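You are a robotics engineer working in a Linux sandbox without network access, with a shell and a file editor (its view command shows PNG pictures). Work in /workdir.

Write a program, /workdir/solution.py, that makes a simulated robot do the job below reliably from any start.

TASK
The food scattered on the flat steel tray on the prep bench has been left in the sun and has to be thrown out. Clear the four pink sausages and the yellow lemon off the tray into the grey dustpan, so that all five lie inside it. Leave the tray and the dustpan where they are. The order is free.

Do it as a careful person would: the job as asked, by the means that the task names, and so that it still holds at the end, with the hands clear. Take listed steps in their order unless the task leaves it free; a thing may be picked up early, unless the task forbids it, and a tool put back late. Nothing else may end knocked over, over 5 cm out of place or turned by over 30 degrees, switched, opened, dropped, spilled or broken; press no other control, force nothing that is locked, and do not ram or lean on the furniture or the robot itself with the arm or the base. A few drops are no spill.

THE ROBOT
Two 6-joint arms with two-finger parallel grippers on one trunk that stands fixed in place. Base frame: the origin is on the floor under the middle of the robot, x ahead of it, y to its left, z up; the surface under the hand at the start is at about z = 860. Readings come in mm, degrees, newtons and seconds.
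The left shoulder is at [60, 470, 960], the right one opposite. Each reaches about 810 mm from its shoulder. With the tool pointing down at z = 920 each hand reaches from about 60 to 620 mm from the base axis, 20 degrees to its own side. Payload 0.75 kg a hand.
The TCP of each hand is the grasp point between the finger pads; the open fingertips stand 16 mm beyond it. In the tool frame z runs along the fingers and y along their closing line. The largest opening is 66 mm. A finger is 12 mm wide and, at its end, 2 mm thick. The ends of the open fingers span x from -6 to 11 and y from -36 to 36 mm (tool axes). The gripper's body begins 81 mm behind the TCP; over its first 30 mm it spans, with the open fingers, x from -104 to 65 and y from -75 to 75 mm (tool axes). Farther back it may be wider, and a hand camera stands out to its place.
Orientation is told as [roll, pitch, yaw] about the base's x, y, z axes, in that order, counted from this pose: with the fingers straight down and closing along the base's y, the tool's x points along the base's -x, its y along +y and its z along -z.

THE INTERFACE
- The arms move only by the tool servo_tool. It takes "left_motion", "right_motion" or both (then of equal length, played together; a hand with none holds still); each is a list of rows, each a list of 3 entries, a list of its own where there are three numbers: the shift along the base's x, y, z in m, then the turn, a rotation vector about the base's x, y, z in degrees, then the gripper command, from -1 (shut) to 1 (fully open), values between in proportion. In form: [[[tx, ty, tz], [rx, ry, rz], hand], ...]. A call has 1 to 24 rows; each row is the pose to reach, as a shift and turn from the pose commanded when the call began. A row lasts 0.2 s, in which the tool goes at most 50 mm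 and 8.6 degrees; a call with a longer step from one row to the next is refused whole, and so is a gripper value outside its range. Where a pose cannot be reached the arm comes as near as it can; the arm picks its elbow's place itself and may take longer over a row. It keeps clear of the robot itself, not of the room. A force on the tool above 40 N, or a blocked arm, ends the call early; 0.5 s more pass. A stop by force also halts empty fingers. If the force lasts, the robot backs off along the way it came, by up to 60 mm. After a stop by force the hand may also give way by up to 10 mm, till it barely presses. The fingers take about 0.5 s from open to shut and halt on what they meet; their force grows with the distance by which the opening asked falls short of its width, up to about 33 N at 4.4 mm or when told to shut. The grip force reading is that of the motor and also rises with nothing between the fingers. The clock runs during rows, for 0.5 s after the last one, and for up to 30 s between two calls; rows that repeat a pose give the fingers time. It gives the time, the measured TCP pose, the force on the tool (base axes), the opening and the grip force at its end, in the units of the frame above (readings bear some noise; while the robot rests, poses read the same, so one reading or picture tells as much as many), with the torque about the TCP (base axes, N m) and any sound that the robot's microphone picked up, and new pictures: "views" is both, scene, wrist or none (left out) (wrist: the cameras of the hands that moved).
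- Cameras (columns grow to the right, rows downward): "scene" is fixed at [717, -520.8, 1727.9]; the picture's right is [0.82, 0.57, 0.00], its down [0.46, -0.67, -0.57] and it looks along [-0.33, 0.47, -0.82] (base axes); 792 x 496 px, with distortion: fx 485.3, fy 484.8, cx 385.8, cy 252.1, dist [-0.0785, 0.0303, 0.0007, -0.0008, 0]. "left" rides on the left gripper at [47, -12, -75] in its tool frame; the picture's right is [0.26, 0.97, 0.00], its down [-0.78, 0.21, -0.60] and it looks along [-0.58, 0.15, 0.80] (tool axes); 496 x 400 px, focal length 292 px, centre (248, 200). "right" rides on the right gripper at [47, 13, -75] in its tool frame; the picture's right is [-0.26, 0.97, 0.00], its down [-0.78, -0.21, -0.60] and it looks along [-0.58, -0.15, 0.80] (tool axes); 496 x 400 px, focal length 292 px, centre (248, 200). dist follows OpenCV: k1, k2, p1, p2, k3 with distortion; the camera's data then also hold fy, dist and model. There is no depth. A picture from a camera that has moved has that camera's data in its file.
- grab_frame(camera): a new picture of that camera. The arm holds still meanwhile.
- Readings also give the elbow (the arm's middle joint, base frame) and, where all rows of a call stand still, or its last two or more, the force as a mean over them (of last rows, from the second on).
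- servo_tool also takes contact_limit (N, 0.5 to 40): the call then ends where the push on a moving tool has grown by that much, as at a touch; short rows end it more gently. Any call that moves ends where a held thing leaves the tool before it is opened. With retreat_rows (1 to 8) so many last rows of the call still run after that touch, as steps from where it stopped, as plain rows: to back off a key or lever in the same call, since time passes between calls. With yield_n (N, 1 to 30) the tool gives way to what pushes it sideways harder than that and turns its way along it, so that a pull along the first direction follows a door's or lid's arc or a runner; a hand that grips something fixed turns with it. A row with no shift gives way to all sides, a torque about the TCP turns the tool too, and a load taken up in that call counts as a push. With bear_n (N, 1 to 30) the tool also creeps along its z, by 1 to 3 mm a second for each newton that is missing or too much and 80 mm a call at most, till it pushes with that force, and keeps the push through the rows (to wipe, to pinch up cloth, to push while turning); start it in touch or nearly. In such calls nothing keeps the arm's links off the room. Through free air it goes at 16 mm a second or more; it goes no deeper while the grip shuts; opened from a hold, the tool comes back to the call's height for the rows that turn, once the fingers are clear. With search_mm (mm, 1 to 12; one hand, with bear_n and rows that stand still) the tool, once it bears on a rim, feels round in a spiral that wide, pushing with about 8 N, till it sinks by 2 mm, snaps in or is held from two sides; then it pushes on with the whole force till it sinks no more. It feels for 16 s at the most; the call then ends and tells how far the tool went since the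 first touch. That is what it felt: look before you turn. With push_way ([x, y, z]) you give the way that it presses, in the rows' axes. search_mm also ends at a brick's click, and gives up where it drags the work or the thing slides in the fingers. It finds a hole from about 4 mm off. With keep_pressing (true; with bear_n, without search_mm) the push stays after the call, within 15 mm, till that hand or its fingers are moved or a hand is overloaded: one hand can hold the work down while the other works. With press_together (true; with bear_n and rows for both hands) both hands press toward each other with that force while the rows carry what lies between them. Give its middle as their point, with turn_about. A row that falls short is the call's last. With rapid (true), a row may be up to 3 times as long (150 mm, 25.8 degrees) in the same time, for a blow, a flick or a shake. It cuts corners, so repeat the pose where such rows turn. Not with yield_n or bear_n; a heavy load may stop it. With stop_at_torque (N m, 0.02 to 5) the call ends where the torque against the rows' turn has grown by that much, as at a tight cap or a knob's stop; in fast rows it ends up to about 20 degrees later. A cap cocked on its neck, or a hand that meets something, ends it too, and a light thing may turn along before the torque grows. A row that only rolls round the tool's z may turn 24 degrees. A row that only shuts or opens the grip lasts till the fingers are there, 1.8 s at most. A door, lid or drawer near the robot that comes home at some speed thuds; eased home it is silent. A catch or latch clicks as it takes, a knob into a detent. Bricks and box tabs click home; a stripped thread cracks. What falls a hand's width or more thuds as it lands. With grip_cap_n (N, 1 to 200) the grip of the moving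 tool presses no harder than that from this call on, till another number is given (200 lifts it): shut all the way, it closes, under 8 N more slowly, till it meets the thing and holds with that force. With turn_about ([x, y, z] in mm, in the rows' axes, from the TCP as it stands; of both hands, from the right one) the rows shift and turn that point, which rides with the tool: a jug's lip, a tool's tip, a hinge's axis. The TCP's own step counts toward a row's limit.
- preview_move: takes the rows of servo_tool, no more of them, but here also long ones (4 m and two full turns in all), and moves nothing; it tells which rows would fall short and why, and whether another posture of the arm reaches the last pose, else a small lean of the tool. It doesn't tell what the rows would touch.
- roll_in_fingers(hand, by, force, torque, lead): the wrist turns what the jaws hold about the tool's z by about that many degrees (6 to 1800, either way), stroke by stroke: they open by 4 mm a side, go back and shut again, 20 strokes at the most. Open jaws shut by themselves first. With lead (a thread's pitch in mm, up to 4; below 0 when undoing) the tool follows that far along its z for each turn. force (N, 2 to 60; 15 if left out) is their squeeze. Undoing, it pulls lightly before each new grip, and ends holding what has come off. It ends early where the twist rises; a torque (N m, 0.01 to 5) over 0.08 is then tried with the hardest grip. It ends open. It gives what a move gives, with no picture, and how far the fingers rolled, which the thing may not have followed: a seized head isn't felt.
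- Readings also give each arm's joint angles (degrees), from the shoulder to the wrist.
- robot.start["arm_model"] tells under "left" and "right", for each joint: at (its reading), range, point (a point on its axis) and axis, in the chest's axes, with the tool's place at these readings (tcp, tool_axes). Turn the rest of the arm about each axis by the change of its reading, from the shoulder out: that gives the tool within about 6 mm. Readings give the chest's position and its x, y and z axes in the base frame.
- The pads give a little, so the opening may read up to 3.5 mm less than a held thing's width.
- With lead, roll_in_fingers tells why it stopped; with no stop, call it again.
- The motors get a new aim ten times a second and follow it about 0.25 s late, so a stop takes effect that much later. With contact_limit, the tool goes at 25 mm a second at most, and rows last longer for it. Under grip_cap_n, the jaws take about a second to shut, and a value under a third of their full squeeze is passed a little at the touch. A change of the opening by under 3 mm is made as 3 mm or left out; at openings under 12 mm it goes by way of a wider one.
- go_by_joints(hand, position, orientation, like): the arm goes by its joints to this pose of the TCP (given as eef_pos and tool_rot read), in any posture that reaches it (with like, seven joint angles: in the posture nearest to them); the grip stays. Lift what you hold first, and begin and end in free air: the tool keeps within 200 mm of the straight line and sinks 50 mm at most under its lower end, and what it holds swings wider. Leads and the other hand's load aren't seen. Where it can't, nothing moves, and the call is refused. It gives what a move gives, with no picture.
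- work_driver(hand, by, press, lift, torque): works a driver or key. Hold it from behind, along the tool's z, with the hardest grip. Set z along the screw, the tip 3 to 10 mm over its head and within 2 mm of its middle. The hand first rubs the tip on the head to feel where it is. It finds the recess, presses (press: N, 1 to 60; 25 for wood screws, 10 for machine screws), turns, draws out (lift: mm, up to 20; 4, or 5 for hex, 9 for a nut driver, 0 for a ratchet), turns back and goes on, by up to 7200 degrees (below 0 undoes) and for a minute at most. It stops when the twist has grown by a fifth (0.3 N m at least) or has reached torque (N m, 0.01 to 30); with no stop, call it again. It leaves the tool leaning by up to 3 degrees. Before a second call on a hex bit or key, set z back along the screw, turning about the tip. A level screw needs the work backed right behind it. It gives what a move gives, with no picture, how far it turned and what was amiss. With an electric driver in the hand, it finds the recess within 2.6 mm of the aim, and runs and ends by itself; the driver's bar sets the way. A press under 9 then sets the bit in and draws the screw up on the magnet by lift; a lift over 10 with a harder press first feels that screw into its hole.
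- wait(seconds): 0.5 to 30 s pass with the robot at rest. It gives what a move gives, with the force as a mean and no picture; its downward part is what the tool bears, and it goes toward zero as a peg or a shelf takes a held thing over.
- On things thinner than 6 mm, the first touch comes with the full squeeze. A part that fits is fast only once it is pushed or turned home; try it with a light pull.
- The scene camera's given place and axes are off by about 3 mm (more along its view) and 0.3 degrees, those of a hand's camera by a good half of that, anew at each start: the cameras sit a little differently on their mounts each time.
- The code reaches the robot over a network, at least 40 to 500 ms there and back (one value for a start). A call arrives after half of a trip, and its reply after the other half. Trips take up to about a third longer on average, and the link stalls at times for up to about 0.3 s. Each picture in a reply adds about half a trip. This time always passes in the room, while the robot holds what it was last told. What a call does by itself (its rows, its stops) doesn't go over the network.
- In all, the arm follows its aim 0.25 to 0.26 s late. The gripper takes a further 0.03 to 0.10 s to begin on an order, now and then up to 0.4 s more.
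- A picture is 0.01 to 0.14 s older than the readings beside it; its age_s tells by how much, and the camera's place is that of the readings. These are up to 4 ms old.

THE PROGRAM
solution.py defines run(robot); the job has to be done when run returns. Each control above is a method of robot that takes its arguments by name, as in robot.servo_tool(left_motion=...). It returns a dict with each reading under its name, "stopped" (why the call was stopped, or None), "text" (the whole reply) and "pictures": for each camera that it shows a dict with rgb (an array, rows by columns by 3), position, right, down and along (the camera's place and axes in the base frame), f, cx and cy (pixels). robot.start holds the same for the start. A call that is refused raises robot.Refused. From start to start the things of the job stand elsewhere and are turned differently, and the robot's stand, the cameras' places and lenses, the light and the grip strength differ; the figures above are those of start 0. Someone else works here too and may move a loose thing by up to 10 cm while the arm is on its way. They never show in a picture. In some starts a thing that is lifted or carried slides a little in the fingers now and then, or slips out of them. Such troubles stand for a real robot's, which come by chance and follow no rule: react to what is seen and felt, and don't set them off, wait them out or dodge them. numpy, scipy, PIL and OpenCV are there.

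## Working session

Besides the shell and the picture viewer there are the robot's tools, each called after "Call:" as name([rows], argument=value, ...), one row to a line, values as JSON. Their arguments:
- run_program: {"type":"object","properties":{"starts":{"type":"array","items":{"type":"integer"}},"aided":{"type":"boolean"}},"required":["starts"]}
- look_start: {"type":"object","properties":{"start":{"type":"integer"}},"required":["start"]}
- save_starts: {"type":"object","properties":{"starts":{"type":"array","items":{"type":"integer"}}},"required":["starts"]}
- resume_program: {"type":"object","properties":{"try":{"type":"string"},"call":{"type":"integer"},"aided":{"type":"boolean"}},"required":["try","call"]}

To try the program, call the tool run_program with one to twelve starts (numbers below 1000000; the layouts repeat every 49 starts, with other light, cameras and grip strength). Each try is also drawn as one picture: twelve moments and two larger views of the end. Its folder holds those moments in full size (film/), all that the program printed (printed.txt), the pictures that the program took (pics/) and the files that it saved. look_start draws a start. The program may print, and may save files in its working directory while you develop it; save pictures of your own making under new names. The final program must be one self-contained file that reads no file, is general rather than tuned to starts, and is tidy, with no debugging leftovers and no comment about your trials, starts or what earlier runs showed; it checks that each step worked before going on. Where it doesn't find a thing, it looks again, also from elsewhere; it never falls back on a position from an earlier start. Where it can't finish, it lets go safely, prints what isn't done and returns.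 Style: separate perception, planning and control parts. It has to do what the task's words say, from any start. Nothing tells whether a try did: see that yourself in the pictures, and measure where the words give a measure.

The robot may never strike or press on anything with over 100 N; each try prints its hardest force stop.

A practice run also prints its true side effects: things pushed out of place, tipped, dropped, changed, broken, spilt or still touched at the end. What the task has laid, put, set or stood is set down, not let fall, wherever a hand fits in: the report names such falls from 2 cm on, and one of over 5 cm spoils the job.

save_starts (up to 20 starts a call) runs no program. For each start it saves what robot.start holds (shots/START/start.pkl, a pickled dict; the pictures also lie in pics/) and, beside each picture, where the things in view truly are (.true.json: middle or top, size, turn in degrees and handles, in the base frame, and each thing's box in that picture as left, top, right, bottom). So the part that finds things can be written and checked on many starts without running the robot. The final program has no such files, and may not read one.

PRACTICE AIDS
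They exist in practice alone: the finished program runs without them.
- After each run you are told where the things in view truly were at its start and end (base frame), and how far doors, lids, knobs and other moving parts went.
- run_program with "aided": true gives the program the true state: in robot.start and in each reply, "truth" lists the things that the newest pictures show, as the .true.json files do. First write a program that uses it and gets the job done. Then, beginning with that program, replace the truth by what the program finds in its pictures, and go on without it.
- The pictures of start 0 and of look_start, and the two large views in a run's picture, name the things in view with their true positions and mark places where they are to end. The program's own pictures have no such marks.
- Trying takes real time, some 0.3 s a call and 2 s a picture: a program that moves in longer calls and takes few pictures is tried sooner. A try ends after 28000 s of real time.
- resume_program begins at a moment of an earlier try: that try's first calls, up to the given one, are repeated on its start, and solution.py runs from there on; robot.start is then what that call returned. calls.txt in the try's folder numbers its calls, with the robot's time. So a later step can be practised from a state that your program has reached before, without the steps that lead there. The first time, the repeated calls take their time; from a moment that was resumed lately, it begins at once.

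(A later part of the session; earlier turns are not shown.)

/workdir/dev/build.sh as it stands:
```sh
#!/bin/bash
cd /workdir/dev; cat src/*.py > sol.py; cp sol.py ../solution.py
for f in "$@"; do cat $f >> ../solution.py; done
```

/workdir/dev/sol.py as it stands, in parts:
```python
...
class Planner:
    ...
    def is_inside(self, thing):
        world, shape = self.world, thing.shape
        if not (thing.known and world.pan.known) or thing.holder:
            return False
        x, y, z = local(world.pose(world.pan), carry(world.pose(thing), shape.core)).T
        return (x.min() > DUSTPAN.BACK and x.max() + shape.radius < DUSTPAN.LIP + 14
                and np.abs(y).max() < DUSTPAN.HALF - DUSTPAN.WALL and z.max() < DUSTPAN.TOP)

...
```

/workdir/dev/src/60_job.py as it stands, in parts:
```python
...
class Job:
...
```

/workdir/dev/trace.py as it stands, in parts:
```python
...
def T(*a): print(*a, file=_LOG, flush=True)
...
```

```bash
cd /workdir/dev; cat src/40_planning.py src/50_control.py
```

```text
# ================================================================ planning

REACH, CLEAR_HEIGHT = 578.0, BENCH + 76.0
ENTRY_WIDTH = {SAUSAGE: 42.0, LEMON: OPEN}
RELEASE_WIDTH = {SAUSAGE: 31.0, LEMON: OPEN}

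# A move is ten numbers. The grip: how far behind the middle, the tool's pitch, and its roll about
# the thing. The place in the dustpan: x, y, height above rest, heading, tilt and roll. Last, the
# side of the hand.
GRIP, PLACE, WHICH = slice(0, 3), slice(3, 9), 9
LOWEST = {SAUSAGE: np.array([0, 0, -14, -30, -110, 2, -360, -8, -30, -1]),
          LEMON: np.array([0, 0, -30, -30, -110, 1, -360, -15, -45, -1])}
HIGHEST = {SAUSAGE: np.array([33, 45, 14, 115, 110, 14, 360, 8, 30, 1]),
           LEMON: np.array([0, 48, 30, 105, 110, 6, 360, 15, 45, 1])}
DISLIKE = np.array([0.03, 0.015, 0.05, 0, 0, 0.1, 0, 0.1, 0.02, 0])

Load = namedtuple("Load", "shape flip")
Item = namedtuple("Item", "shape pose")
Step = namedtuple("Step", "hand thing flip grip stand")

FINGER_HULL = np.vstack([np.linspace(BLADE[0], KNUCKLE[0], 7), np.linspace(BLADE[0], BLADE[5], 7)[1:],
                         np.linspace(BLADE[2], BLADE[6], 4), KNUCKLE[1:4]])
LEFT_BODY_HULL = np.vstack([np.linspace((33, -75, -81), (33, 75, -81), 13),
                            np.linspace((-33, -75, -81), (-33, 75, -81), 5), (-104, 0, -81),
                            [(x, y, z) for y in (-2, -13, -25)
                             for x, z in ((54, -68), (65, -81), (58, -96), (45, -84))]])


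def hull(side, tool, width):
    """Points on the two fingers, and on the gripper's body and camera."""
    mirror = np.multiply.outer(side, Y)[..., None, :] + [1, 0, 1]
    return carry(tool, on_fingers(FINGER_HULL, width).reshape(-1, 3)), carry(tool, LEFT_BODY_HULL * mirror)


def grip_pose(shape, flip, grip):
    """The tool's pose in the frame of the thing that it holds."""
    behind, pitch, roll = np.moveaxis(grip, -1, 0)
    x = -behind * np.cos(np.radians(flip))
    slope = np.degrees(np.arctan(-2 * shape.bend * x / shape.length ** 2))
    return (shift(shape.centre_line(x)) @ turn(2, flip + slope) @ turn(0, roll) @ turn(1, -pitch)
            @ DOWN @ shift(-GRIP_POINT[shape]))


def place_pose(shape, flip, place):
    """The thing's pose in the dustpan's frame at the moment of release."""
    six = place * [1, 1, 1, 1, -1, 1] + [0, 0, DUSTPAN.FLOOR + shape.radius, 0, 0, 0]
    return pose_of(six) @ turn(2, flip)


def lack(value, wanted, scale):
    return np.maximum(wanted - value, 0) / scale


def local(pose, points):
    return (points - pose[..., None, :3, 3]) @ pose[..., :3, :3]


def tool_faults(side, tool, width, pan, others):
    """Measures, zero when all is well, of overreach and of nearness to the dustpan and the food."""
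    fingers, body = hull(side, tool, width)
    faults = [lack(REACH, norm(wrist_offset(side, tool)), 4),
              lack(body[..., 2].min(-1), TRAY_RIM + 6, 2)]
    for points, room in ((fingers, 4), (body, 7)):
        faults += [lack(gap.min(-1), room + 3, 2.5) for gap in DUSTPAN.gaps(local(pan, points))]
        faults += [lack(shape.gap(local(pose, points)).min(-1), room, 2.5) for shape, pose in others]
    return faults


def crowding(shape, pose, others, room):
    """The same for the nearness of a thing to the others, seen from above."""
    core, faults = carry(pose, shape.core), []
    for other, at in others:
        gaps = other.gap(local(at, core * [1, 1, 0] + at[..., None, :3, 3] * Z)) - shape.radius
        faults += [lack(gaps[..., part].min(-1), room, 3) for part in (slice(0, 3), slice(3, 7))]
    return faults


def load_faults(shape, pose, pan):
    """The same for the place of a thing that is to be released in the dustpan."""
    core = local(pan, carry(pose, shape.core))
    faults = [lack(gap.min(-1) - shape.radius, 6, 2.5) for gap in DUSTPAN.gaps(core * [1, 1, 0])]
    return faults + [lack(DUSTPAN.LIP - core[..., 0].max(-1), shape.radius + 4, 3),
                     lack(DUSTPAN.HALF - np.abs(core[..., 1]).max(-1), shape.radius, 1),
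                     lack(core[..., 2].min(-1), DUSTPAN.FLOOR + shape.radius, 2)]


def minimise(faults, guesses, lowest, highest, rounds=30):
    """Damped least squares from many guesses at once; returns the best's cost and numbers."""
    numbers = np.clip(guesses, lowest, highest).astype(float)
    damping, eye = np.full(len(numbers), 0.02), np.eye(numbers.shape[1])
    for done in range(rounds):
        values = faults(numbers[:, None] + 0.2 * np.vstack([0 * eye[0], eye]))
        now, slopes = values[:, 0], (values[:, 1:] - values[:, :1]) / 0.2
        pull = -np.einsum("sdf,sf->sd", slopes, now)
        loose = ~((numbers <= lowest) & (pull < 0) | (numbers >= highest) & (pull > 0))
        slopes, pull = slopes * loose[..., None], pull * loose
        dampings = damping[:, None] * [0.2, 1, 5, 25, 1e9]
        matrices = (slopes @ slopes.transpose(0, 2, 1))[:, None] + dampings[..., None, None] * eye
        steps = np.linalg.solve(matrices, pull[:, None, :, None])[..., 0]
        trials = np.clip(numbers[:, None] + np.clip(steps, -25, 25), lowest, highest)
        costs = norm(faults(trials)) ** 2
        keep = np.argsort(costs.min(1))[:max(3, len(guesses) // 2 ** (done // 5))]
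        choice = costs.argmin(1)[keep]
        numbers, damping = trials[keep, choice], np.clip(dampings[keep, choice], 1e-3, 2)
    return costs.min(), numbers[0]


def stacked(faults):
    return np.stack(np.broadcast_arrays(*faults), -1)


def cost_of(faults):
    return norm(stacked(faults)) ** 2


class Packing:
    """The cost of putting some loads into the dustpan, one after the other.

    The first may be bound to a side, and to a grip already taken or to the faults of taking one.
    """

    def __init__(self, pan, inside, loads, side=None, grip=None, pick=None):
        self.pan, self.inside, self.loads = pan, inside, loads
        self.side, self.grip, self.pick = side, grip, pick
        self.lowest, self.highest = (np.array([table[load.shape] for load in loads])
                                     for table in (LOWEST, HIGHEST))
        if side:
            self.lowest[0, WHICH] = self.highest[0, WHICH] = side

    def faults(self, numbers):
        faults, others = [], list(self.inside)
        for index, (shape, flip) in enumerate(self.loads):
            move = np.split(numbers, len(self.loads), -1)[index]
            grip = grip_pose(shape, flip, move[..., GRIP])
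            if index == 0:
                faults += self.pick(grip) if self.pick else []
                grip = grip if self.grip is None else self.grip
            pose = self.pan @ place_pose(shape, flip, move[..., PLACE])
            faults += tool_faults(np.sign(move[..., WHICH]), pose @ grip, RELEASE_WIDTH[shape],
                                  self.pan, others)
            faults += load_faults(shape, pose, self.pan) + crowding(shape, pose, others, 6)
            faults += list(np.moveaxis(move * DISLIKE, -1, 0)[DISLIKE > 0])
            others.append(Item(shape, pose))
        return stacked(faults)

    def guess(self, random):
        """Loads at random places, the far ones first, each roughly pointing away from its arm."""
        shoulders = {side: local(self.pan, shoulder_at([side]))[0, :2] for side in (-1, 1)}
        spots = random.uniform([-15, -80], [105, 80], (len(self.loads), 2))
        spans = {side: norm(spots - shoulder) for side, shoulder in shoulders.items()}
        sides = np.sign(spans[-1] - spans[1] + random.normal(0, 60) + random.normal(0, 30, len(spots)))
        far = np.where(sides > 0, spans[1], spans[-1]) + random.normal(0, 50, len(spots))
        swing, moves = random.uniform(-50, 50), []
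        for index in np.argsort(-far):
            side = self.side if self.side and not moves else sides[index]
            x, y = spots[index] - shoulders[side]
            moves += [[15, 35, 0, *spots[index], 6, np.degrees(np.arctan2(y, x)) + swing, 0, 0, side]]
        return np.array(moves)

    def varied(self, moves, random):
        """The same moves with one drawn anew, and perhaps with two of them swapped."""
        moves, (one, other, drawn) = moves.copy(), random.integers(len(moves), size=3)
        moves[one] = self.guess(random)[drawn]
        if self.loads[one].shape is self.loads[other].shape and random.random() < 0.5:
            moves[[one, other]] = moves[[other, one]]
        return moves

    def solve(self, guesses):
        cost, numbers = minimise(self.faults, np.reshape(guesses, (len(guesses), -1)),
                                 self.lowest.ravel(), self.highest.ravel())
        return cost, numbers.reshape(len(self.loads), -1)

    def search(self, moves, random, effort):
        """Improves on the given moves, for up to so many rounds while they are poor."""
        cost, moves = self.solve([moves])
        for done in range(effort):
            if cost < (1 + done / 2) * len(moves):
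                break
            fresh = [self.guess(random) for _ in range(48 if done % 3 == 0 else 0)]
            cost, moves = self.solve([moves, *fresh, *(self.varied(moves, random) for _ in range(30))])
        return cost, moves


def level(pose):
    return pose_of(six_of(pose) * [1, 1, 1, 1, 1, 0])


def resting(shape, pose):
    x, y, _, yaw, _, _ = six_of(pose)
    return pose_of([x, y, TRAY_FLOOR + shape.radius, yaw, 0, 0])


def underside(shape, pose):
    return carry(pose, shape.core)[:, 2].min() - shape.radius


def forward_flip(pose):
    return 0 if pose[0, 0] > 0 else 180


class Planner:
    """Chooses which thing to move next, with which hand and grip, and where to put it.

    A thing that the hand best placed for the dustpan can't take is first moved to a stand: one of
    the places on the tray where food has been seen lying.
    """
    RELAY_COST = 5.0

    def __init__(self, world):
        self.world, self.random = world, np.random.default_rng(0)
        self.moves, self.stands = np.zeros((0, 10)), {}

    def is_inside(self, thing):
        world, shape = self.world, thing.shape
        if not (thing.known and world.pan.known) or thing.holder:
            return False
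        x, y, z = local(world.pose(world.pan), carry(world.pose(thing), shape.core)).T
        return (x.min() > DUSTPAN.BACK and x.max() + shape.radius < DUSTPAN.LIP + 14
                and np.abs(y).max() < DUSTPAN.HALF - DUSTPAN.WALL and z.max() < DUSTPAN.TOP)

    def outside(self):
        """The food still to be moved, sausages first."""
        things = [thing for thing in self.world.food if thing.known and not self.is_inside(thing)]
        return sorted(things, key=lambda thing: thing.shape is LEMON)

    def items(self, things):
        return [Item(thing.shape, self.world.pose(thing)) for thing in things]

    def others(self, thing):
        return self.items(other for other in self.world.food if other.known and other is not thing)

    def pick_faults(self, hand, thing, tool):
        """Faults of the tool's pose at a grasp and just before it."""
        pan, others = self.world.pose(self.world.pan), self.others(thing)
        twist, bend, roll = np.moveaxis(joints_of(hand, tool)[..., 3:], -1, 0)
        faults = [lack(bend, 20, 4), lack(116, bend, 2), lack(130, np.abs(twist), 4),
                  lack(160, np.abs(roll), 4)]
        for pose in (tool, tool @ shift(-30 * Z)):
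            faults += tool_faults(SIDE[hand], pose, ENTRY_WIDTH[thing.shape], pan, others)
        return faults

    def packing(self, first, flip, **bonds):
        """The packing of this thing and then of the others, and the moves last found for it."""
        world = self.world
        loads = [Load(first.shape, flip)] + [Load(thing.shape, forward_flip(world.pose(thing)))
                                             for thing in self.outside() if thing is not first]
        packing = Packing(world.pose(world.pan), self.items(filter(self.is_inside, world.food)),
                          loads, **bonds)
        enough = len(self.moves) >= len(loads)
        return packing, self.moves[-len(loads):] if enough else packing.guess(self.random)

    def next_step(self):
        world, outside = self.world, self.outside()
        for thing in outside:
            pose = world.pose(thing)
            self.stands.setdefault(thing, pose @ turn(2, forward_flip(pose)))
        packing, moves = self.packing(outside[0], forward_flip(world.pose(outside[0])))
        least, self.moves = packing.search(moves, self.random, 6)
        main = "left" if self.moves[0, WHICH] > 0 else "right"
        choices = [(thing, flip) for thing in outside if thing.shape is outside[0].shape
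                   for flip in (0, 180)]
        options = [self.direct(main, choices)]
        if options[0][0] > least + self.RELAY_COST:
            cost, step = self.relay(main, choices)
            options += [self.direct(OTHER[main], choices),
                        (least + self.RELAY_COST + cost, step, self.moves)]
        _, step, self.moves = min(options, key=lambda option: option[0])
        return step

    def direct(self, hand, choices):
        """The cost, step and moves if this hand takes the thing handiest to it into the dustpan."""
        def trouble(choice):
            tool = level(self.world.pose(choice[0])) @ grip_pose(choice[0].shape, choice[1], self.moves[0, GRIP])
            return cost_of(self.pick_faults(hand, choice[0], tool)) + norm(wrist_offset(SIDE[hand], tool)) / 100

        thing, flip = min(choices, key=trouble)
        pose = level(self.world.pose(thing))
        packing, moves = self.packing(thing, flip, side=SIDE[hand],
                                      pick=lambda grip: self.pick_faults(hand, thing, pose @ grip))
        cost, moves = packing.search(moves, self.random, 1)
        return cost, Step(hand, thing, flip, grip_pose(thing.shape, flip, moves[0, GRIP]), None), moves

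    def relay(self, main, choices):
        """The cost and step of bringing a thing to a stand from which the main hand can take it."""
        options = []
        for (thing, flip), hand, stand in product(choices, HANDS, self.stands.values()):
            shape = thing.shape
            numbers = np.clip(list(product((0, 12), range(0, 41, 10), (-12, 0, 12))),
                              LOWEST[shape][GRIP], HIGHEST[shape][GRIP])
            grips = grip_pose(shape, flip, numbers)
            stand = resting(shape, stand @ turn(2, flip))
            costs = norm(numbers * DISLIKE[GRIP]) ** 2 + cost_of(
                self.pick_faults(hand, thing, level(self.world.pose(thing)) @ grips)
                + self.pick_faults(hand, thing, stand @ grips)
                + self.pick_faults(main, thing, stand @ grip_pose(shape, flip, self.moves[0, GRIP]))
                + crowding(shape, stand, self.others(thing), 15))
            options.append((costs.min(), Step(hand, thing, flip, grips[costs.argmin()], stand)))
        return min(options, key=lambda option: option[0])

    def grip_taken(self, step):
        """The grip as seen, less the thing's droop, which is undone as it is set down."""
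        seen, planned = inverse(self.world.tool(step.hand)) @ self.world.pose(step.thing), inverse(step.grip)
        droop = np.degrees(np.arctan2(np.cross(planned[:3, 0], seen[:3, 0])[1],
                                      planned[::2, 0] @ seen[::2, 0]))
        pinch = shift(GRIP_POINT[step.thing.shape])
        return inverse(pinch @ turn(1, -droop) @ inverse(pinch) @ seen)

    def choose_place(self, step, effort):
        """Fits the moves to the grip that has been taken and to what lies in the dustpan."""
        packing, moves = self.packing(step.thing, step.flip, side=SIDE[step.hand],
                                      grip=self.grip_taken(step))
        self.moves = packing.search(moves, self.random, effort)[1]

    def release_pose(self, step):
        if step.stand is not None:
            return shift(2 * Z) @ step.stand @ self.grip_taken(step)
        place = place_pose(step.thing.shape, step.flip, self.moves[0, PLACE])
        return self.world.pose(self.world.pan) @ place @ self.grip_taken(step)

    def raised(self, hand, tool):
        """The same pose, lifted till the hand and what it holds pass over all else."""
        world = self.world
        heights = [points[:, 2].min() for points in hull(SIDE[hand], tool, OPEN)]
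        heights += [underside(thing.shape, tool @ inverse(world.tool(hand)) @ world.pose(thing))
                    for thing in world.held(hand)]
        return within_reach(hand, shift(max(CLEAR_HEIGHT - min(heights), 0) * Z) @ tool)


def within_reach(hand, tool):
    """The same pose, drawn back towards the shoulder if it is too far."""
    x, y, z = offset = wrist_offset(SIDE[hand], tool)
    excess = np.hypot(x, y) - np.sqrt(max((REACH + 6) ** 2 - z * z, 0))
    return shift(-max(excess, 0) * unit(offset * [1, 1, 0])) @ tool


def lookout(hand, spot, height=190.0, swing=0.0):
    """A pose, as upright as the reach allows, from which the hand's camera sees this spot."""
    x, y = spot[:2] - shoulder_at(SIDE[hand])[:2]
    heading = 0.8 * np.degrees(np.arctan2(y, x)) + swing
    for pitch in range(0, 41, 5):
        tool = tool_pose([*spot[:2], BENCH], heading, pitch)
        sight = unit(tool[:3, :3] @ [-0.33, 0.1 * SIDE[hand], 1])
        tool = shift(sight * (height - 2 * pitch) / sight[2]) @ tool @ shift(14 * -X)
        if norm(wrist_offset(SIDE[hand], tool)) < REACH:
            break
    return within_reach(hand, tool)


# ================================================================ control

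ROW_TIME, MOST_ROWS = 0.2, 24


def route(hand, start, end, longest, widest):
    """Steps along a straight line, turning the way that the wrist's range allows."""
    ends = np.array([six_of(pose @ DOWN) for pose in (start, end)])
    for six, pose in zip(ends, (start, end)):
        waist = joints_of(hand, pose)[0]
        six[3] = (six[3] - waist + 180) % 360 - 180 + waist
    change = ends[1] - ends[0]
    count = int(max(norm(change[:3]) / longest, norm(change[3:]) / widest)) + 1
    return pose_of(np.linspace(*ends, count + 1)[1:]) @ DOWN


def friction(hand, joints):
    """The lead, in degrees, that each joint needs before it moves."""
    radius = norm(wrist_offset(SIDE[hand], forward(hand, joints))[:2])
    return np.array([0.13, 0.45 + radius / 680, 0.3, 0.15, 0.2, 0.1])


def sag(hand, tool):
    """The shift and turn that make up for the outstretched arm's sag."""
    outward = (tool[:3, 3] - shoulder_at(SIDE[hand])) * [1, 1, 0]
    radius, outward = norm(outward), unit(outward)
    return np.r_[2 * outward + 0.05 * (radius - 370) * Z, 0.0043 * (radius - 315) * np.cross(outward, Z)]


class Arms:
    """Moves the hands to true poses, leading each joint by what friction and sag hold back."""

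    def __init__(self, robot, world):
        self.robot, self.world, self.reply = robot, world, robot.start
        self.command = {hand: read_pose(self.reply, hand) for hand in HANDS}
        self.opening = {hand: OPEN for hand in HANDS}
        self.bias = {hand: np.zeros(6) for hand in HANDS}
        self.sense = {hand: np.zeros(6) for hand in HANDS}

    def width(self, hand):
        return self.reply[hand + "_gripper_width"]

    def send(self, hand, commands, **options):
        """Plays commanded poses; tells whether they all ran."""
        for first in range(0, len(commands), MOST_ROWS):
            batch = commands[first:first + MOST_ROWS]
            steps = [difference(self.command[hand], pose) for pose in batch]
            grip = 2 * self.opening[hand] / OPEN - 1
            rows = [[(step[:3] / 1000).tolist(), step[3:].tolist(), grip] for step in steps]
            self.reply = self.robot.servo_tool(**{hand + "_motion": rows}, **options)
            self.world.follow(self.reply)
            if self.reply["stopped"]:
                self.command[hand] = read_pose(self.reply, hand)
                self.bias[hand], self.sense[hand] = np.zeros(6), np.zeros(6)
                return False
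            self.command[hand] = batch[-1]
        return True

    def lead(self, hand):
        """How far each joint's command, less the sag, is ahead of its reading."""
        command = self.command[hand]
        return joints_of(hand, displaced(command, -sag(hand, command))) - self.world.joints[hand]

    def move(self, hand, target, speed):
        """Goes straight to a true pose; tells whether nothing stopped the hand."""
        world, commands = self.world, [self.command[hand]]
        start, lead = world.joints[hand], self.lead(hand)
        sense, turned = self.sense[hand].copy(), start.copy()
        for pose in route(hand, world.tool(hand), target, speed * ROW_TIME, 7.0):
            joints = world.joints_for(hand, pose)
            moving = np.abs(joints - turned) > 0.08
            sense[moving], turned[moving] = np.sign(joints - turned)[moving], joints[moving]
            lead = np.where(moving, self.bias[hand] + sense * friction(hand, joints), lead)
            led = forward(hand, joints + lead)
            commands += between(commands[-1], displaced(led, sag(hand, led)), 48.0, 8.4)
        if not self.send(hand, commands[1:] + commands[-1:]):
            return False
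        surprise = self.lead(hand) - sense * friction(hand, world.joints[hand]) - self.bias[hand]
        self.bias[hand] += 0.6 * surprise * (turned != start)
        self.sense[hand] = sense
        return True

    def settle(self, hand, target, speed=60.0, within=1.2):
        """Moves to a true pose and corrects what remains; tells whether nothing stopped the hand."""
        for _ in range(4):
            error = difference(self.world.tool(hand), target)
            if norm(error[:3]) < within and norm(error[3:]) < 1.0:
                break
            if not self.move(hand, target, speed):
                return False
        return True

    def grip(self, hand, opening, **options):
        self.opening[hand] = opening
        return self.send(hand, 3 * [self.command[hand]], **options)

    def look(self, camera):
        """Takes a picture; returns the things that it confirms."""
        picture = self.robot.grab_frame(camera=camera)
        return self.world.observe({**self.reply, "pictures": picture["pictures"]}, camera)
```

```bash
cd /workdir/dev; cat src/60_job.py; cat trace.py; cat x5.py
```

```text
# ================================================================ the job

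PARKED = {hand: tool_pose([250, 330 * SIDE[hand], 1120]) for hand in HANDS}
SEARCH_SPOTS = [(x, y) for y in (-90, 90, -250, 250) for x in (340, 580)]
HELD_WIDTH = {SAUSAGE: (17.0, 30.0), LEMON: (46.0, 63.0)}
GRIP_FORCE = 12.0
MOST_STEPS = 18


def nearer_hand(spot):
    return "left" if spot[1] > 0 else "right"


class Job:
    def __init__(self, robot):
        self.world = World(robot.start)
        self.arms, self.planner = Arms(robot, self.world), Planner(self.world)
        self.active = set(HANDS)
        for camera in ("scene",) + HANDS:
            self.world.observe(robot.start, camera)

    # ---- getting about

    def rise(self, hand):
        tool = self.world.tool(hand)
        clear = self.planner.raised(hand, tool)
        return clear[2, 3] < tool[2, 3] + 8 or self.arms.move(hand, clear, 80)

    def travel(self, hand, target, speed=170.0):
        """Goes to a pose in free air, with the other hand out of the way."""
        self.park(OTHER[hand])
        self.active.add(hand)
        tries = 1 if self.world.held(hand) else 2
        return any(self.rise(hand) and self.arms.move(hand, target, speed) for _ in range(tries))

    def park(self, hand):
        if hand in self.active and self.rise(hand):
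            self.arms.opening[hand] = OPEN
            if self.arms.move(hand, PARKED[hand], 200):
                self.active.remove(hand)

    # ---- looking

    def view(self, spot, hand=None, swing=0.0):
        """Looks at a spot from above; returns the things that the picture confirms."""
        hand = hand or nearer_hand(spot)
        self.travel(hand, lookout(hand, np.asarray(spot), swing=swing))
        return self.arms.look(hand)

    def overview(self):
        for hand in HANDS:
            self.park(hand)
        return self.arms.look("scene")

    def pan_middle(self):
        return (self.world.pose(self.world.pan) @ shift(40 * X))[:3, 3]

    def verify(self):
        """Has a hand's camera confirm the food that only the scene camera has shown."""
        world = self.world
        for thing in world.food:
            if thing.known and not thing.verified:
                self.view(world.pose(thing)[:3, 3])
                if not thing.verified:
                    world.forget(thing)

    def search(self):
        """Looks for what is missing: where it was last seen, from afar, and then all over."""
        world = self.world
        self.verify()
        for thing in world.missing():
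            if not thing.known and thing.last_pose is not None:
                self.view(thing.last_pose[:3, 3])
        if world.missing():
            self.overview()
            self.verify()
        for swing, spot in product((0, 25), SEARCH_SPOTS):
            if world.missing():
                self.view(spot, swing=swing * SIDE[nearer_hand(spot)])

    def survey(self):
        """Finds everything and has a closer look at it."""
        self.search()
        food = [self.world.pose(thing)[:3, 3] for thing in self.world.food if thing.known]
        if food and self.world.pan.known:
            hand = nearer_hand(self.pan_middle())
            self.view(np.mean(food, 0), hand)
            self.view(self.pan_middle(), hand)

    def inspect(self):
        """Tells whether new pictures show all the food in the dustpan."""
        seen = set()
        for hand in sorted(HANDS, key=lambda hand: hand not in self.active):
            if not seen.issuperset(self.world.food):
                seen.update(self.view(self.pan_middle(), hand))
        if not seen.issuperset(self.world.food):
            seen.update(self.overview())
        for thing in set(self.world.food) - seen:
            self.world.forget(thing)
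        return all(map(self.planner.is_inside, self.world.food))

    # ---- handling

    def holds(self, thing):
        least, most = HELD_WIDTH[thing.shape]
        return least < self.arms.width(thing.holder) < most

    def approach(self, step):
        """Brings the fingers round a thing, looking on the way; gives up if it has been moved."""
        world, arms, hand, thing = self.world, self.arms, step.hand, step.thing
        planned, seen = world.pose(thing), False

        def short_of_it(distance):
            return level(world.pose(thing)) @ step.grip @ shift(-distance * Z)

        if not self.travel(hand, self.planner.raised(hand, short_of_it(70))):
            return False
        arms.opening[hand] = ENTRY_WIDTH[thing.shape]
        for distance in (45, 22, 0, 0):
            world.loosen(thing, World.NUDGED[thing.shape])
            seen |= thing in arms.look(hand)
            if distance < 45 and not seen:
                world.forget(thing)
            change = difference(planned, level(world.pose(thing)))
            if not (thing.known and world.pan.known) or norm(change[:2]) > 12 or abs(change[5]) > 20:
                return False
            if not arms.settle(hand, short_of_it(distance), within=1.5 + distance / 10):
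                return False
        return True

    def pick(self, step):
        """Grasps a thing; tells whether the hand holds it."""
        world, arms, hand, thing = self.world, self.arms, step.hand, step.thing
        if self.approach(step):
            arms.grip(hand, 0, grip_cap_n=GRIP_FORCE)
            world.grasp(thing, hand)
            if self.holds(thing):
                arms.look(hand)
                return True
            arms.grip(hand, ENTRY_WIDTH[thing.shape])
            world.forget(thing)
        self.withdraw(hand)
        return False

    def withdraw(self, hand):
        self.rise(hand)
        self.arms.opening[hand] = OPEN

    def lower(self, step):
        """Carries the held thing to its place, looking on the way; tells whether it got there."""
        world, arms, planner, hand = self.world, self.arms, self.planner, step.hand

        def place_is_known():
            arms.look(hand)
            return world.pan.known or step.stand is not None

        for effort in (2, 0):
            if not (self.rise(hand) and self.holds(step.thing) and place_is_known()):
                return False
            if step.stand is None:
                planner.choose_place(step, effort)
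            planned = planner.release_pose(step)
            if not self.travel(hand, planner.raised(hand, planned), 110):
                return False
        for height in (30, 8, 0):
            goal = planner.release_pose(step)
            if norm(difference(planned, goal)[:3]) > 10:
                return False
            target = within_reach(hand, shift(height * Z) @ goal) if height else goal
            if not (arms.settle(hand, target, within=1.5 + height / 15) and self.holds(step.thing)):
                return False
            if height and not place_is_known():
                return False
        return True

    def let_go(self, thing):
        """Opens the fingers, after lowering a thing that is still high, and takes the hand away."""
        world, arms, hand = self.world, self.arms, thing.holder
        held, height = self.holds(thing), underside(thing.shape, world.pose(thing)) - TRAY_FLOOR
        if held and height > 22:
            arms.move(hand, shift((5 - height) * Z) @ world.tool(hand), 40)
        for other in world.known():
            world.loosen(other, World.NUDGED[other.shape])
        world.put(thing, resting(thing.shape, world.pose(thing)), World.RELEASED[thing.shape])
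        if held:
            arms.grip(hand, RELEASE_WIDTH[thing.shape])
        else:
            world.forget(thing)
        self.withdraw(hand)

    def deliver(self, step):
        """Sets the held thing down at its place or, failing that, back where it came from."""
        world, hand, thing = self.world, step.hand, step.thing
        back = step._replace(stand=level(world.pose(thing)))
        for attempt in (step, step, step, step, back, back):
            if self.lower(attempt):
                break
            self.arms.grip(hand, 0)
            if not self.holds(thing):
                break
        spot = world.pose(thing)[:3, 3]
        self.let_go(thing)
        if thing not in self.view(spot, hand):
            world.forget(thing)

    # ---- the whole

    def work(self):
        """Tells whether all the food has been seen lying in the dustpan."""
        self.survey()
        for _ in range(MOST_STEPS):
            self.search()
            if not self.world.pan.known:
                return False
            if self.planner.outside():
                step = self.planner.next_step()
                if self.pick(step):
                    self.deliver(step)
            elif self.world.missing():
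                return False
            elif self.inspect():
                return True
        return False

    def finish(self):
        """Leaves the hands empty and clear of everything."""
        for hand in HANDS:
            for thing in self.world.held(hand):
                self.let_go(thing)
        for hand in HANDS:
            self.park(hand)

    def shortfall(self):
        if not self.world.pan.known:
            return "the dustpan wasn't found."
        left = [thing.shape.name + ("" if thing.known else " (not found)")
                for thing in self.world.food if not self.planner.is_inside(thing)]
        return "not seen in the dustpan: " + ", ".join(left) if left else "the last check wasn't made."


def run(robot):
    job, done = Job(robot), False
    for stage in (job.work, job.finish):
        try:
            done = stage() or done
        except robot.Refused as refusal:
            print("The robot refused a call:", refusal)
    print("The four sausages and the lemon lie in the dustpan." if done else "Not done: " + job.shortfall())


# ---- development tracing
import pickle as _pk, time as _tm
np.set_printoptions(precision=1, suppress=True, linewidth=220)
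_LOG = open("trace.txt", "w"); _N = [0]
def T(*a): print(*a, file=_LOG, flush=True)
def _draw(w, reply, cam):
    v = View(reply, cam)
    if cam != 'scene': v.mask_fingers(shift(w.state[w.mount_error[cam]]) @ v.mount)
    im = reply['pictures'][cam]['rgb'][..., ::-1].copy()
    for th, P, uv, n, g in w.outlines(v, w.state):
        off, wt = v.nearest_edges(th.shape.signal, uv, n, 3, True)
        for u, a, o in zip(uv, wt, off): cv2.circle(im, tuple(int(round(x * 8)) for x in u), 10, (0, 200, 0) if a > 0.4 and abs(o) < 2.5 else (0, 0, 255), -1, cv2.LINE_AA, 3)
    cv2.putText(im, f"{_N[0]}", (5, im.shape[0] - 10), 0, 0.8, (255, 255, 0), 2)
    cv2.imwrite(f"v{_N[0]:03d}.jpg", im)
_obs = World.observe
def _observe(w, reply, cam):
    _N[0] += 1; t0 = _tm.process_time(); before = w.tool(cam) if cam != 'scene' else None
    _pk.dump((w.state, w.covariance, w.joints, [(t.known, t.holder, t.last_pose) for t in [w.pan] + w.food], {k: v for k, v in reply.items() if k != 'pictures'}, {cam: reply['pictures'][cam]}), open(f"o{_N[0]:03d}.pkl", "wb"))
    out = _obs(w, reply, cam); _draw(w, reply, cam)
    T(f"  look {_N[0]} {cam} t={reply['t']:.0f} cpu={_tm.process_time()-t0:.1f}", ''.join('+' if t in out else ('.' if t.known else 'X') for t in [w.pan] + w.food), '' if before is None else difference(before, w.tool(cam)))
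    return out
World.observe = _observe
_mv = Arms.move
def _move(a, hand, wps, *args, **kw):
    ok = _mv(a, hand, wps, *args, **kw); r = a.reply
    T(f"  move {hand[0]} to", wps[:3, 3], 'err', difference(wps, a.world.tool(hand)), 'F', np.array(r[hand + '_contact_force']), 'w', r[hand + '_gripper_width'], 'd', round(norm(wrist_offset(SIDE[hand], read_pose(r, hand)))), r['stopped'] or '')
    return ok
Arms.move = _move
_gr = Arms.grip
def _grip(a, hand, opening, **kw):
    ok = _gr(a, hand, opening, **kw); r = a.reply
    T(f"  grip {hand[0]} {opening} {kw} ->", r[hand + '_gripper_width'], r[hand + '_finger_force'], r['stopped'] or '')
    return ok
Arms.grip = _grip
_ns = Planner.next_step
def _next_step(p):
    t0 = _tm.process_time(); s = _ns(p)
    T("STEP", s.hand, s.thing.shape.name, p.world.food.index(s.thing), s.flip, 'at', six_of(p.world.pose(s.thing)), 'relay to ' + str(six_of(s.stand)) if s.stand is not None else '', f"cpu={_tm.process_time()-t0:.0f}")
    T("   ", str(p.moves).replace("\n", "\n    "))
    return s
Planner.next_step = _next_step
_se = Packing.search
def _search(pk, *a):
    c, m = _se(pk, *a); T(f"   search n={len(m)} side={pk.side} cost={c:.1f} worst={pk.faults(m.ravel()).max():.1f}", m[0]); return c, m
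Packing.search = _search
def _wrap(cls, name):
    f = getattr(cls, name)
    def g(self, *a, **k):
        T(name.upper()); r = f(self, *a, **k); T(name.upper(), '->', r); return r
    setattr(cls, name, g)
for _n in ('approach', 'lower', 'inspect'): _wrap(Job, _n)
_vw = Job.view
def _view(j, spot, *a, **k):
    T('VIEW', np.array(spot), __import__('sys')._getframe(1).f_code.co_name); return _vw(j, spot, *a, **k)
Job.view = _view
_ob2 = World.observe
def _observe2(w, reply, cam):
    out = _ob2(w, reply, cam)
    for t in w.food:
        if t.holder: T("     inhand", w.state[t.slot])
    tr = reply.get('truth')
    if tr:
        s = []
        for t in w.known():
            six = six_of(w.pose(t)); c = [x for x in tr if x['name'] == t.shape.name]
            if c:
                x = min(c, key=lambda x: norm(x['centre'] - six[:3]))
                d = six[:3] - x['centre'] - [0, 0, -32 * (t is w.pan)] - 3 * (t.shape is LEMON) * w.pose(t)[:3, 0]
                if norm(d) < 35: s.append(f"{([w.pan]+w.food).index(t)}:{d[0]:.0f},{d[1]:.0f},{d[2]:.0f},{(six[3]-x.get('yaw',0)+90)%180-90:.0f}")
        T("     vs truth", *s)
    return out
World.observe = _observe2
def _look(a, camera):
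    p = a.robot.grab_frame(camera=camera)
    return a.world.observe({**a.reply, "pictures": p["pictures"], "truth": p.get("truth")}, camera)
Arms.look = _look

# ---- fault injection: drop each thing once on the way
MOST_STEPS = 26
_low = Job.lower; _dropped = set()
def _lower(j, step):
    if step.thing in _dropped or step.stand is not None: return _low(j, step)
    _dropped.add(step.thing); h = step.hand
    rnd = np.random.default_rng(int(abs(j.arms.robot.start['left_eef_pos'][0]) * 10) + len(_dropped))
    j.rise(h); j.arms.look(h); j.planner.choose_place(step, 0)
    a, b = j.world.tool(h), j.planner.raised(h, j.planner.release_pose(step))
    f = rnd.uniform(0.3, 0.85); j.arms.move(h, displaced(a, f * difference(a, b)), 110)
    T("DROP", step.thing.shape.name, round(f, 2), six_of(j.world.pose(step.thing)))
    j.arms.grip(h, OPEN)
    return False
Job.lower = _lower
```

```bash
cd /workdir/dev; cp -r src src_v3; sed -i 's/^MOST_STEPS = 18/MOST_STEPS = 24/' src/60_job.py
cat > x6.py <<'EOF'

# ---- fault injection: the belief about the dustpan (and its load) is displaced twice
_low = Job.lower; _cnt = [0]
def _lower(j, step):
    if step.stand is None:
        _cnt[0] += 1
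        if _cnt[0] in (1, 5):
            w = j.world
            rnd = np.random.default_rng(int(abs(j.arms.robot.start['left_eef_pos'][0]) * 10) + _cnt[0])
            a = rnd.uniform(0, 6.28); d = rnd.uniform(30, 100) * np.array([np.cos(a), np.sin(a), 0])
            things = [t for t in w.food if j.planner.is_inside(t)] + [w.pan]
            for t in things: w.state[t.slot[:3]] += d
            T("PANSHIFT", d)
    return _low(j, step)
Job.lower = _lower
EOF
./build.sh trace.py x6.py; awk 'length > 100 {print FILENAME": "FNR": "length}' src/*.py | wc -l; awk 'length > 105 {print FILENAME": "FNR": "length}' src/*.py
```

```text
36
src/30_perception.py: 482: 106
src/30_perception.py: 485: 109
src/40_planning.py: 32: 107
src/40_planning.py: 273: 113
src/40_planning.py: 274: 112
src/40_planning.py: 302: 109
src/60_job.py: 248: 108
```

Call:
run_program(starts=[51,57,71,75], aided=true)

```text
start 51: the program ran to its end; ended at 243 s after 171 calls; force stops 1, the hardest at 40 N; side effects: none; picture: runs/017_start51/film.png
truly, at the start (base frame, mm): lemon middle [340.0, -65.0, 892.0], turned 0.0 degrees; dustpan middle [676.0, -24.0, 892.0], turned -94.0 degrees; sausage middle [350.0, -190.0, 876.0], turned 2.0 degrees; sausage middle [360.0, -130.0, 876.0], turned -2.0 degrees; sausage middle [345.0, -5.0, 876.0], turned 2.0 degrees; sausage middle [350.0, 50.0, 876.0], turned 0.0 degrees; steel tray middle [350.0, -70.0, 870.0], turned -90.0 degrees; potato middle [370.0, 230.0, 886.0], turned 0.0 degrees
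truly, at the end (base frame, mm): lemon middle [588.0, -99.0, 893.0], turned 90.0 degrees; dustpan middle [679.0, -20.0, 892.0], turned -95.0 degrees; sausage middle [630.0, -38.0, 876.0], turned 11.0 degrees; sausage middle [677.0, -123.0, 877.0], turned -180.0 degrees; sausage middle [628.0, 10.0, 875.0], turned 3.0 degrees; sausage middle [668.0, -64.0, 876.0], turned 1.0 degrees; potato middle [370.0, 230.0, 886.0], turned 0.0 degrees; steel tray middle [350.0, -70.0, 870.0], turned -90.0 degrees; serving spoon middle [330.0, 650.0, 871.0], turned -90.0 degrees; berry bowl middle [570.0, 435.0, 894.0], turned -90.0 degrees; middle bench drawer middle [434.0, 370.0, 742.0], slid to 0.0 (shut 0.0, open 360.0)
truly, parts that move: middle bench drawer slides from 0 (shut) to 360 (open) mm: 0 at the start, 0 to 0 on the way, 0 at the end; dial turns from 0 (shut) to 355 (open) degrees: 0 at the start, 0 to 0 on the way, 0 at the end
The four sausages and the lemon lie in the dustpan.

start 57: the program ran to its end; ended at 258 s after 181 calls; force stops 0; side effects: none; picture: runs/017_start57/film.png
truly, at the start (base frame, mm): lemon middle [340.0, -65.0, 892.0], turned 0.0 degrees; dustpan middle [660.0, -93.0, 892.0], turned -86.0 degrees; sausage middle [350.0, -190.0, 876.0], turned 2.0 degrees; sausage middle [360.0, -130.0, 876.0], turned -2.0 degrees; sausage middle [345.0, -5.0, 876.0], turned 2.0 degrees; sausage middle [350.0, 50.0, 876.0], turned 0.0 degrees; steel tray middle [350.0, -70.0, 870.0], turned -90.0 degrees; potato middle [370.0, 230.0, 886.0], turned 0.0 degrees
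truly, at the end (base frame, mm): lemon middle [586.0, -145.0, 889.0], turned 18.0 degrees; dustpan middle [660.0, -93.0, 892.0], turned -86.0 degrees; sausage middle [700.0, -119.0, 876.0], turned 4.0 degrees; sausage middle [610.0, -97.0, 876.0], turned -165.0 degrees; sausage middle [651.0, -169.0, 876.0], turned 25.0 degrees; sausage middle [713.0, -174.0, 876.0], turned 27.0 degrees; potato middle [370.0, 230.0, 886.0], turned 0.0 degrees; steel tray middle [350.0, -70.0, 870.0], turned -90.0 degrees; serving spoon middle [330.0, 650.0, 871.0], turned -90.0 degrees; berry bowl middle [570.0, 435.0, 894.0], turned -90.0 degrees; middle bench drawer middle [434.0, 370.0, 742.0], slid to 0.0 (shut 0.0, open 360.0)
truly, parts that move: middle bench drawer slides from 0 (shut) to 360 (open) mm: 0 at the start, 0 to 0 on the way, 0 at the end; dial turns from 0 (shut) to 355 (open) degrees: 0 at the start, 0 to 0 on the way, 0 at the end; igniter button slides from 0 (shut) to 6 (open) mm: -0 at the start, -0 to -0 on the way, -0 at the end
The four sausages and the lemon lie in the dustpan.

start 71: the program ran to its end; ended at 308 s after 242 calls; force stops 0; side effects: none; picture: runs/017_start71/film.png
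truly, at the start (base frame, mm): lemon middle [340.0, 35.0, 892.0], turned 0.0 degrees; dustpan middle [635.0, 21.0, 892.0], turned 91.0 degrees; sausage middle [350.0, -90.0, 876.0], turned 2.0 degrees; sausage middle [360.0, -30.0, 876.0], turned -2.0 degrees; sausage middle [345.0, 95.0, 876.0], turned 2.0 degrees; sausage middle [350.0, 150.0, 876.0], turned 0.0 degrees; steel tray middle [350.0, 30.0, 870.0], turned -90.0 degrees; potato middle [370.0, 330.0, 886.0], turned 0.0 degrees; small enamel baking dish middle [625.0, 375.0, 890.0], turned 0.0 degrees
truly, at the end (base frame, mm): lemon middle [569.0, 110.0, 892.0], turned 8.0 degrees; dustpan middle [635.0, 21.0, 892.0], turned 91.0 degrees; sausage middle [580.0, 55.0, 876.0], turned -14.0 degrees; sausage middle [623.0, 11.0, 876.0], turned -19.0 degrees; sausage middle [659.0, 50.0, 876.0], turned -47.0 degrees; sausage middle [707.0, 92.0, 878.0], turned -67.0 degrees; potato middle [370.0, 330.0, 886.0], turned 0.0 degrees; steel tray middle [352.0, 23.0, 870.0], turned -90.0 degrees; berry bowl middle [570.0, 535.0, 894.0], turned -90.0 degrees; small enamel baking dish middle [625.0, 375.0, 890.0], turned 0.0 degrees
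truly, parts that move: dial turns from 0 (shut) to 355 (open) degrees: 0 at the start, 0 to 0 on the way, 0 at the end
The four sausages and the lemon lie in the dustpan.

start 75: the program ran to its end; ended at 374 s after 199 calls; force stops 2, the hardest at 40 N; side effects: none; picture: runs/017_start75/film.png
truly, at the start (base frame, mm): lemon middle [340.0, -65.0, 892.0], turned 0.0 degrees; dustpan middle [649.0, -148.0, 892.0], turned 87.0 degrees; sausage middle [350.0, -190.0, 876.0], turned 2.0 degrees; sausage middle [360.0, -130.0, 876.0], turned -2.0 degrees; sausage middle [345.0, -5.0, 876.0], turned 2.0 degrees; sausage middle [350.0, 50.0, 876.0], turned 0.0 degrees; steel tray middle [350.0, -70.0, 870.0], turned -90.0 degrees; potato middle [370.0, 230.0, 886.0], turned 0.0 degrees
truly, at the end (base frame, mm): lemon middle [634.0, -131.0, 897.0], turned 55.0 degrees; dustpan middle [649.0, -148.0, 892.0], turned 87.0 degrees; sausage middle [658.0, -77.0, 876.0], turned -1.0 degrees; sausage middle [701.0, -108.0, 876.0], turned -11.0 degrees; sausage middle [602.0, -52.0, 877.0], turned 9.0 degrees; sausage middle [677.0, -154.0, 876.0], turned 19.0 degrees; potato middle [370.0, 230.0, 886.0], turned 0.0 degrees; steel tray middle [350.0, -70.0, 870.0], turned -90.0 degrees; serving spoon middle [330.0, 650.0, 871.0], turned -90.0 degrees; berry bowl middle [570.0, 435.0, 894.0], turned -90.0 degrees
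truly, parts that move: middle bench drawer slides from 0 (shut) to 360 (open) mm: 0 at the start, 0 to 0 on the way, 0 at the end; dial turns from 0 (shut) to 355 (open) degrees: 0 at the start, 0 to 0 on the way, 0 at the end; kitchen scale tare button slides from 0 (shut) to 2 (open) mm: -0 at the start, -0 to -0 on the way, -0 at the end
Not done: not seen in the dustpan: sausage (not found)
```

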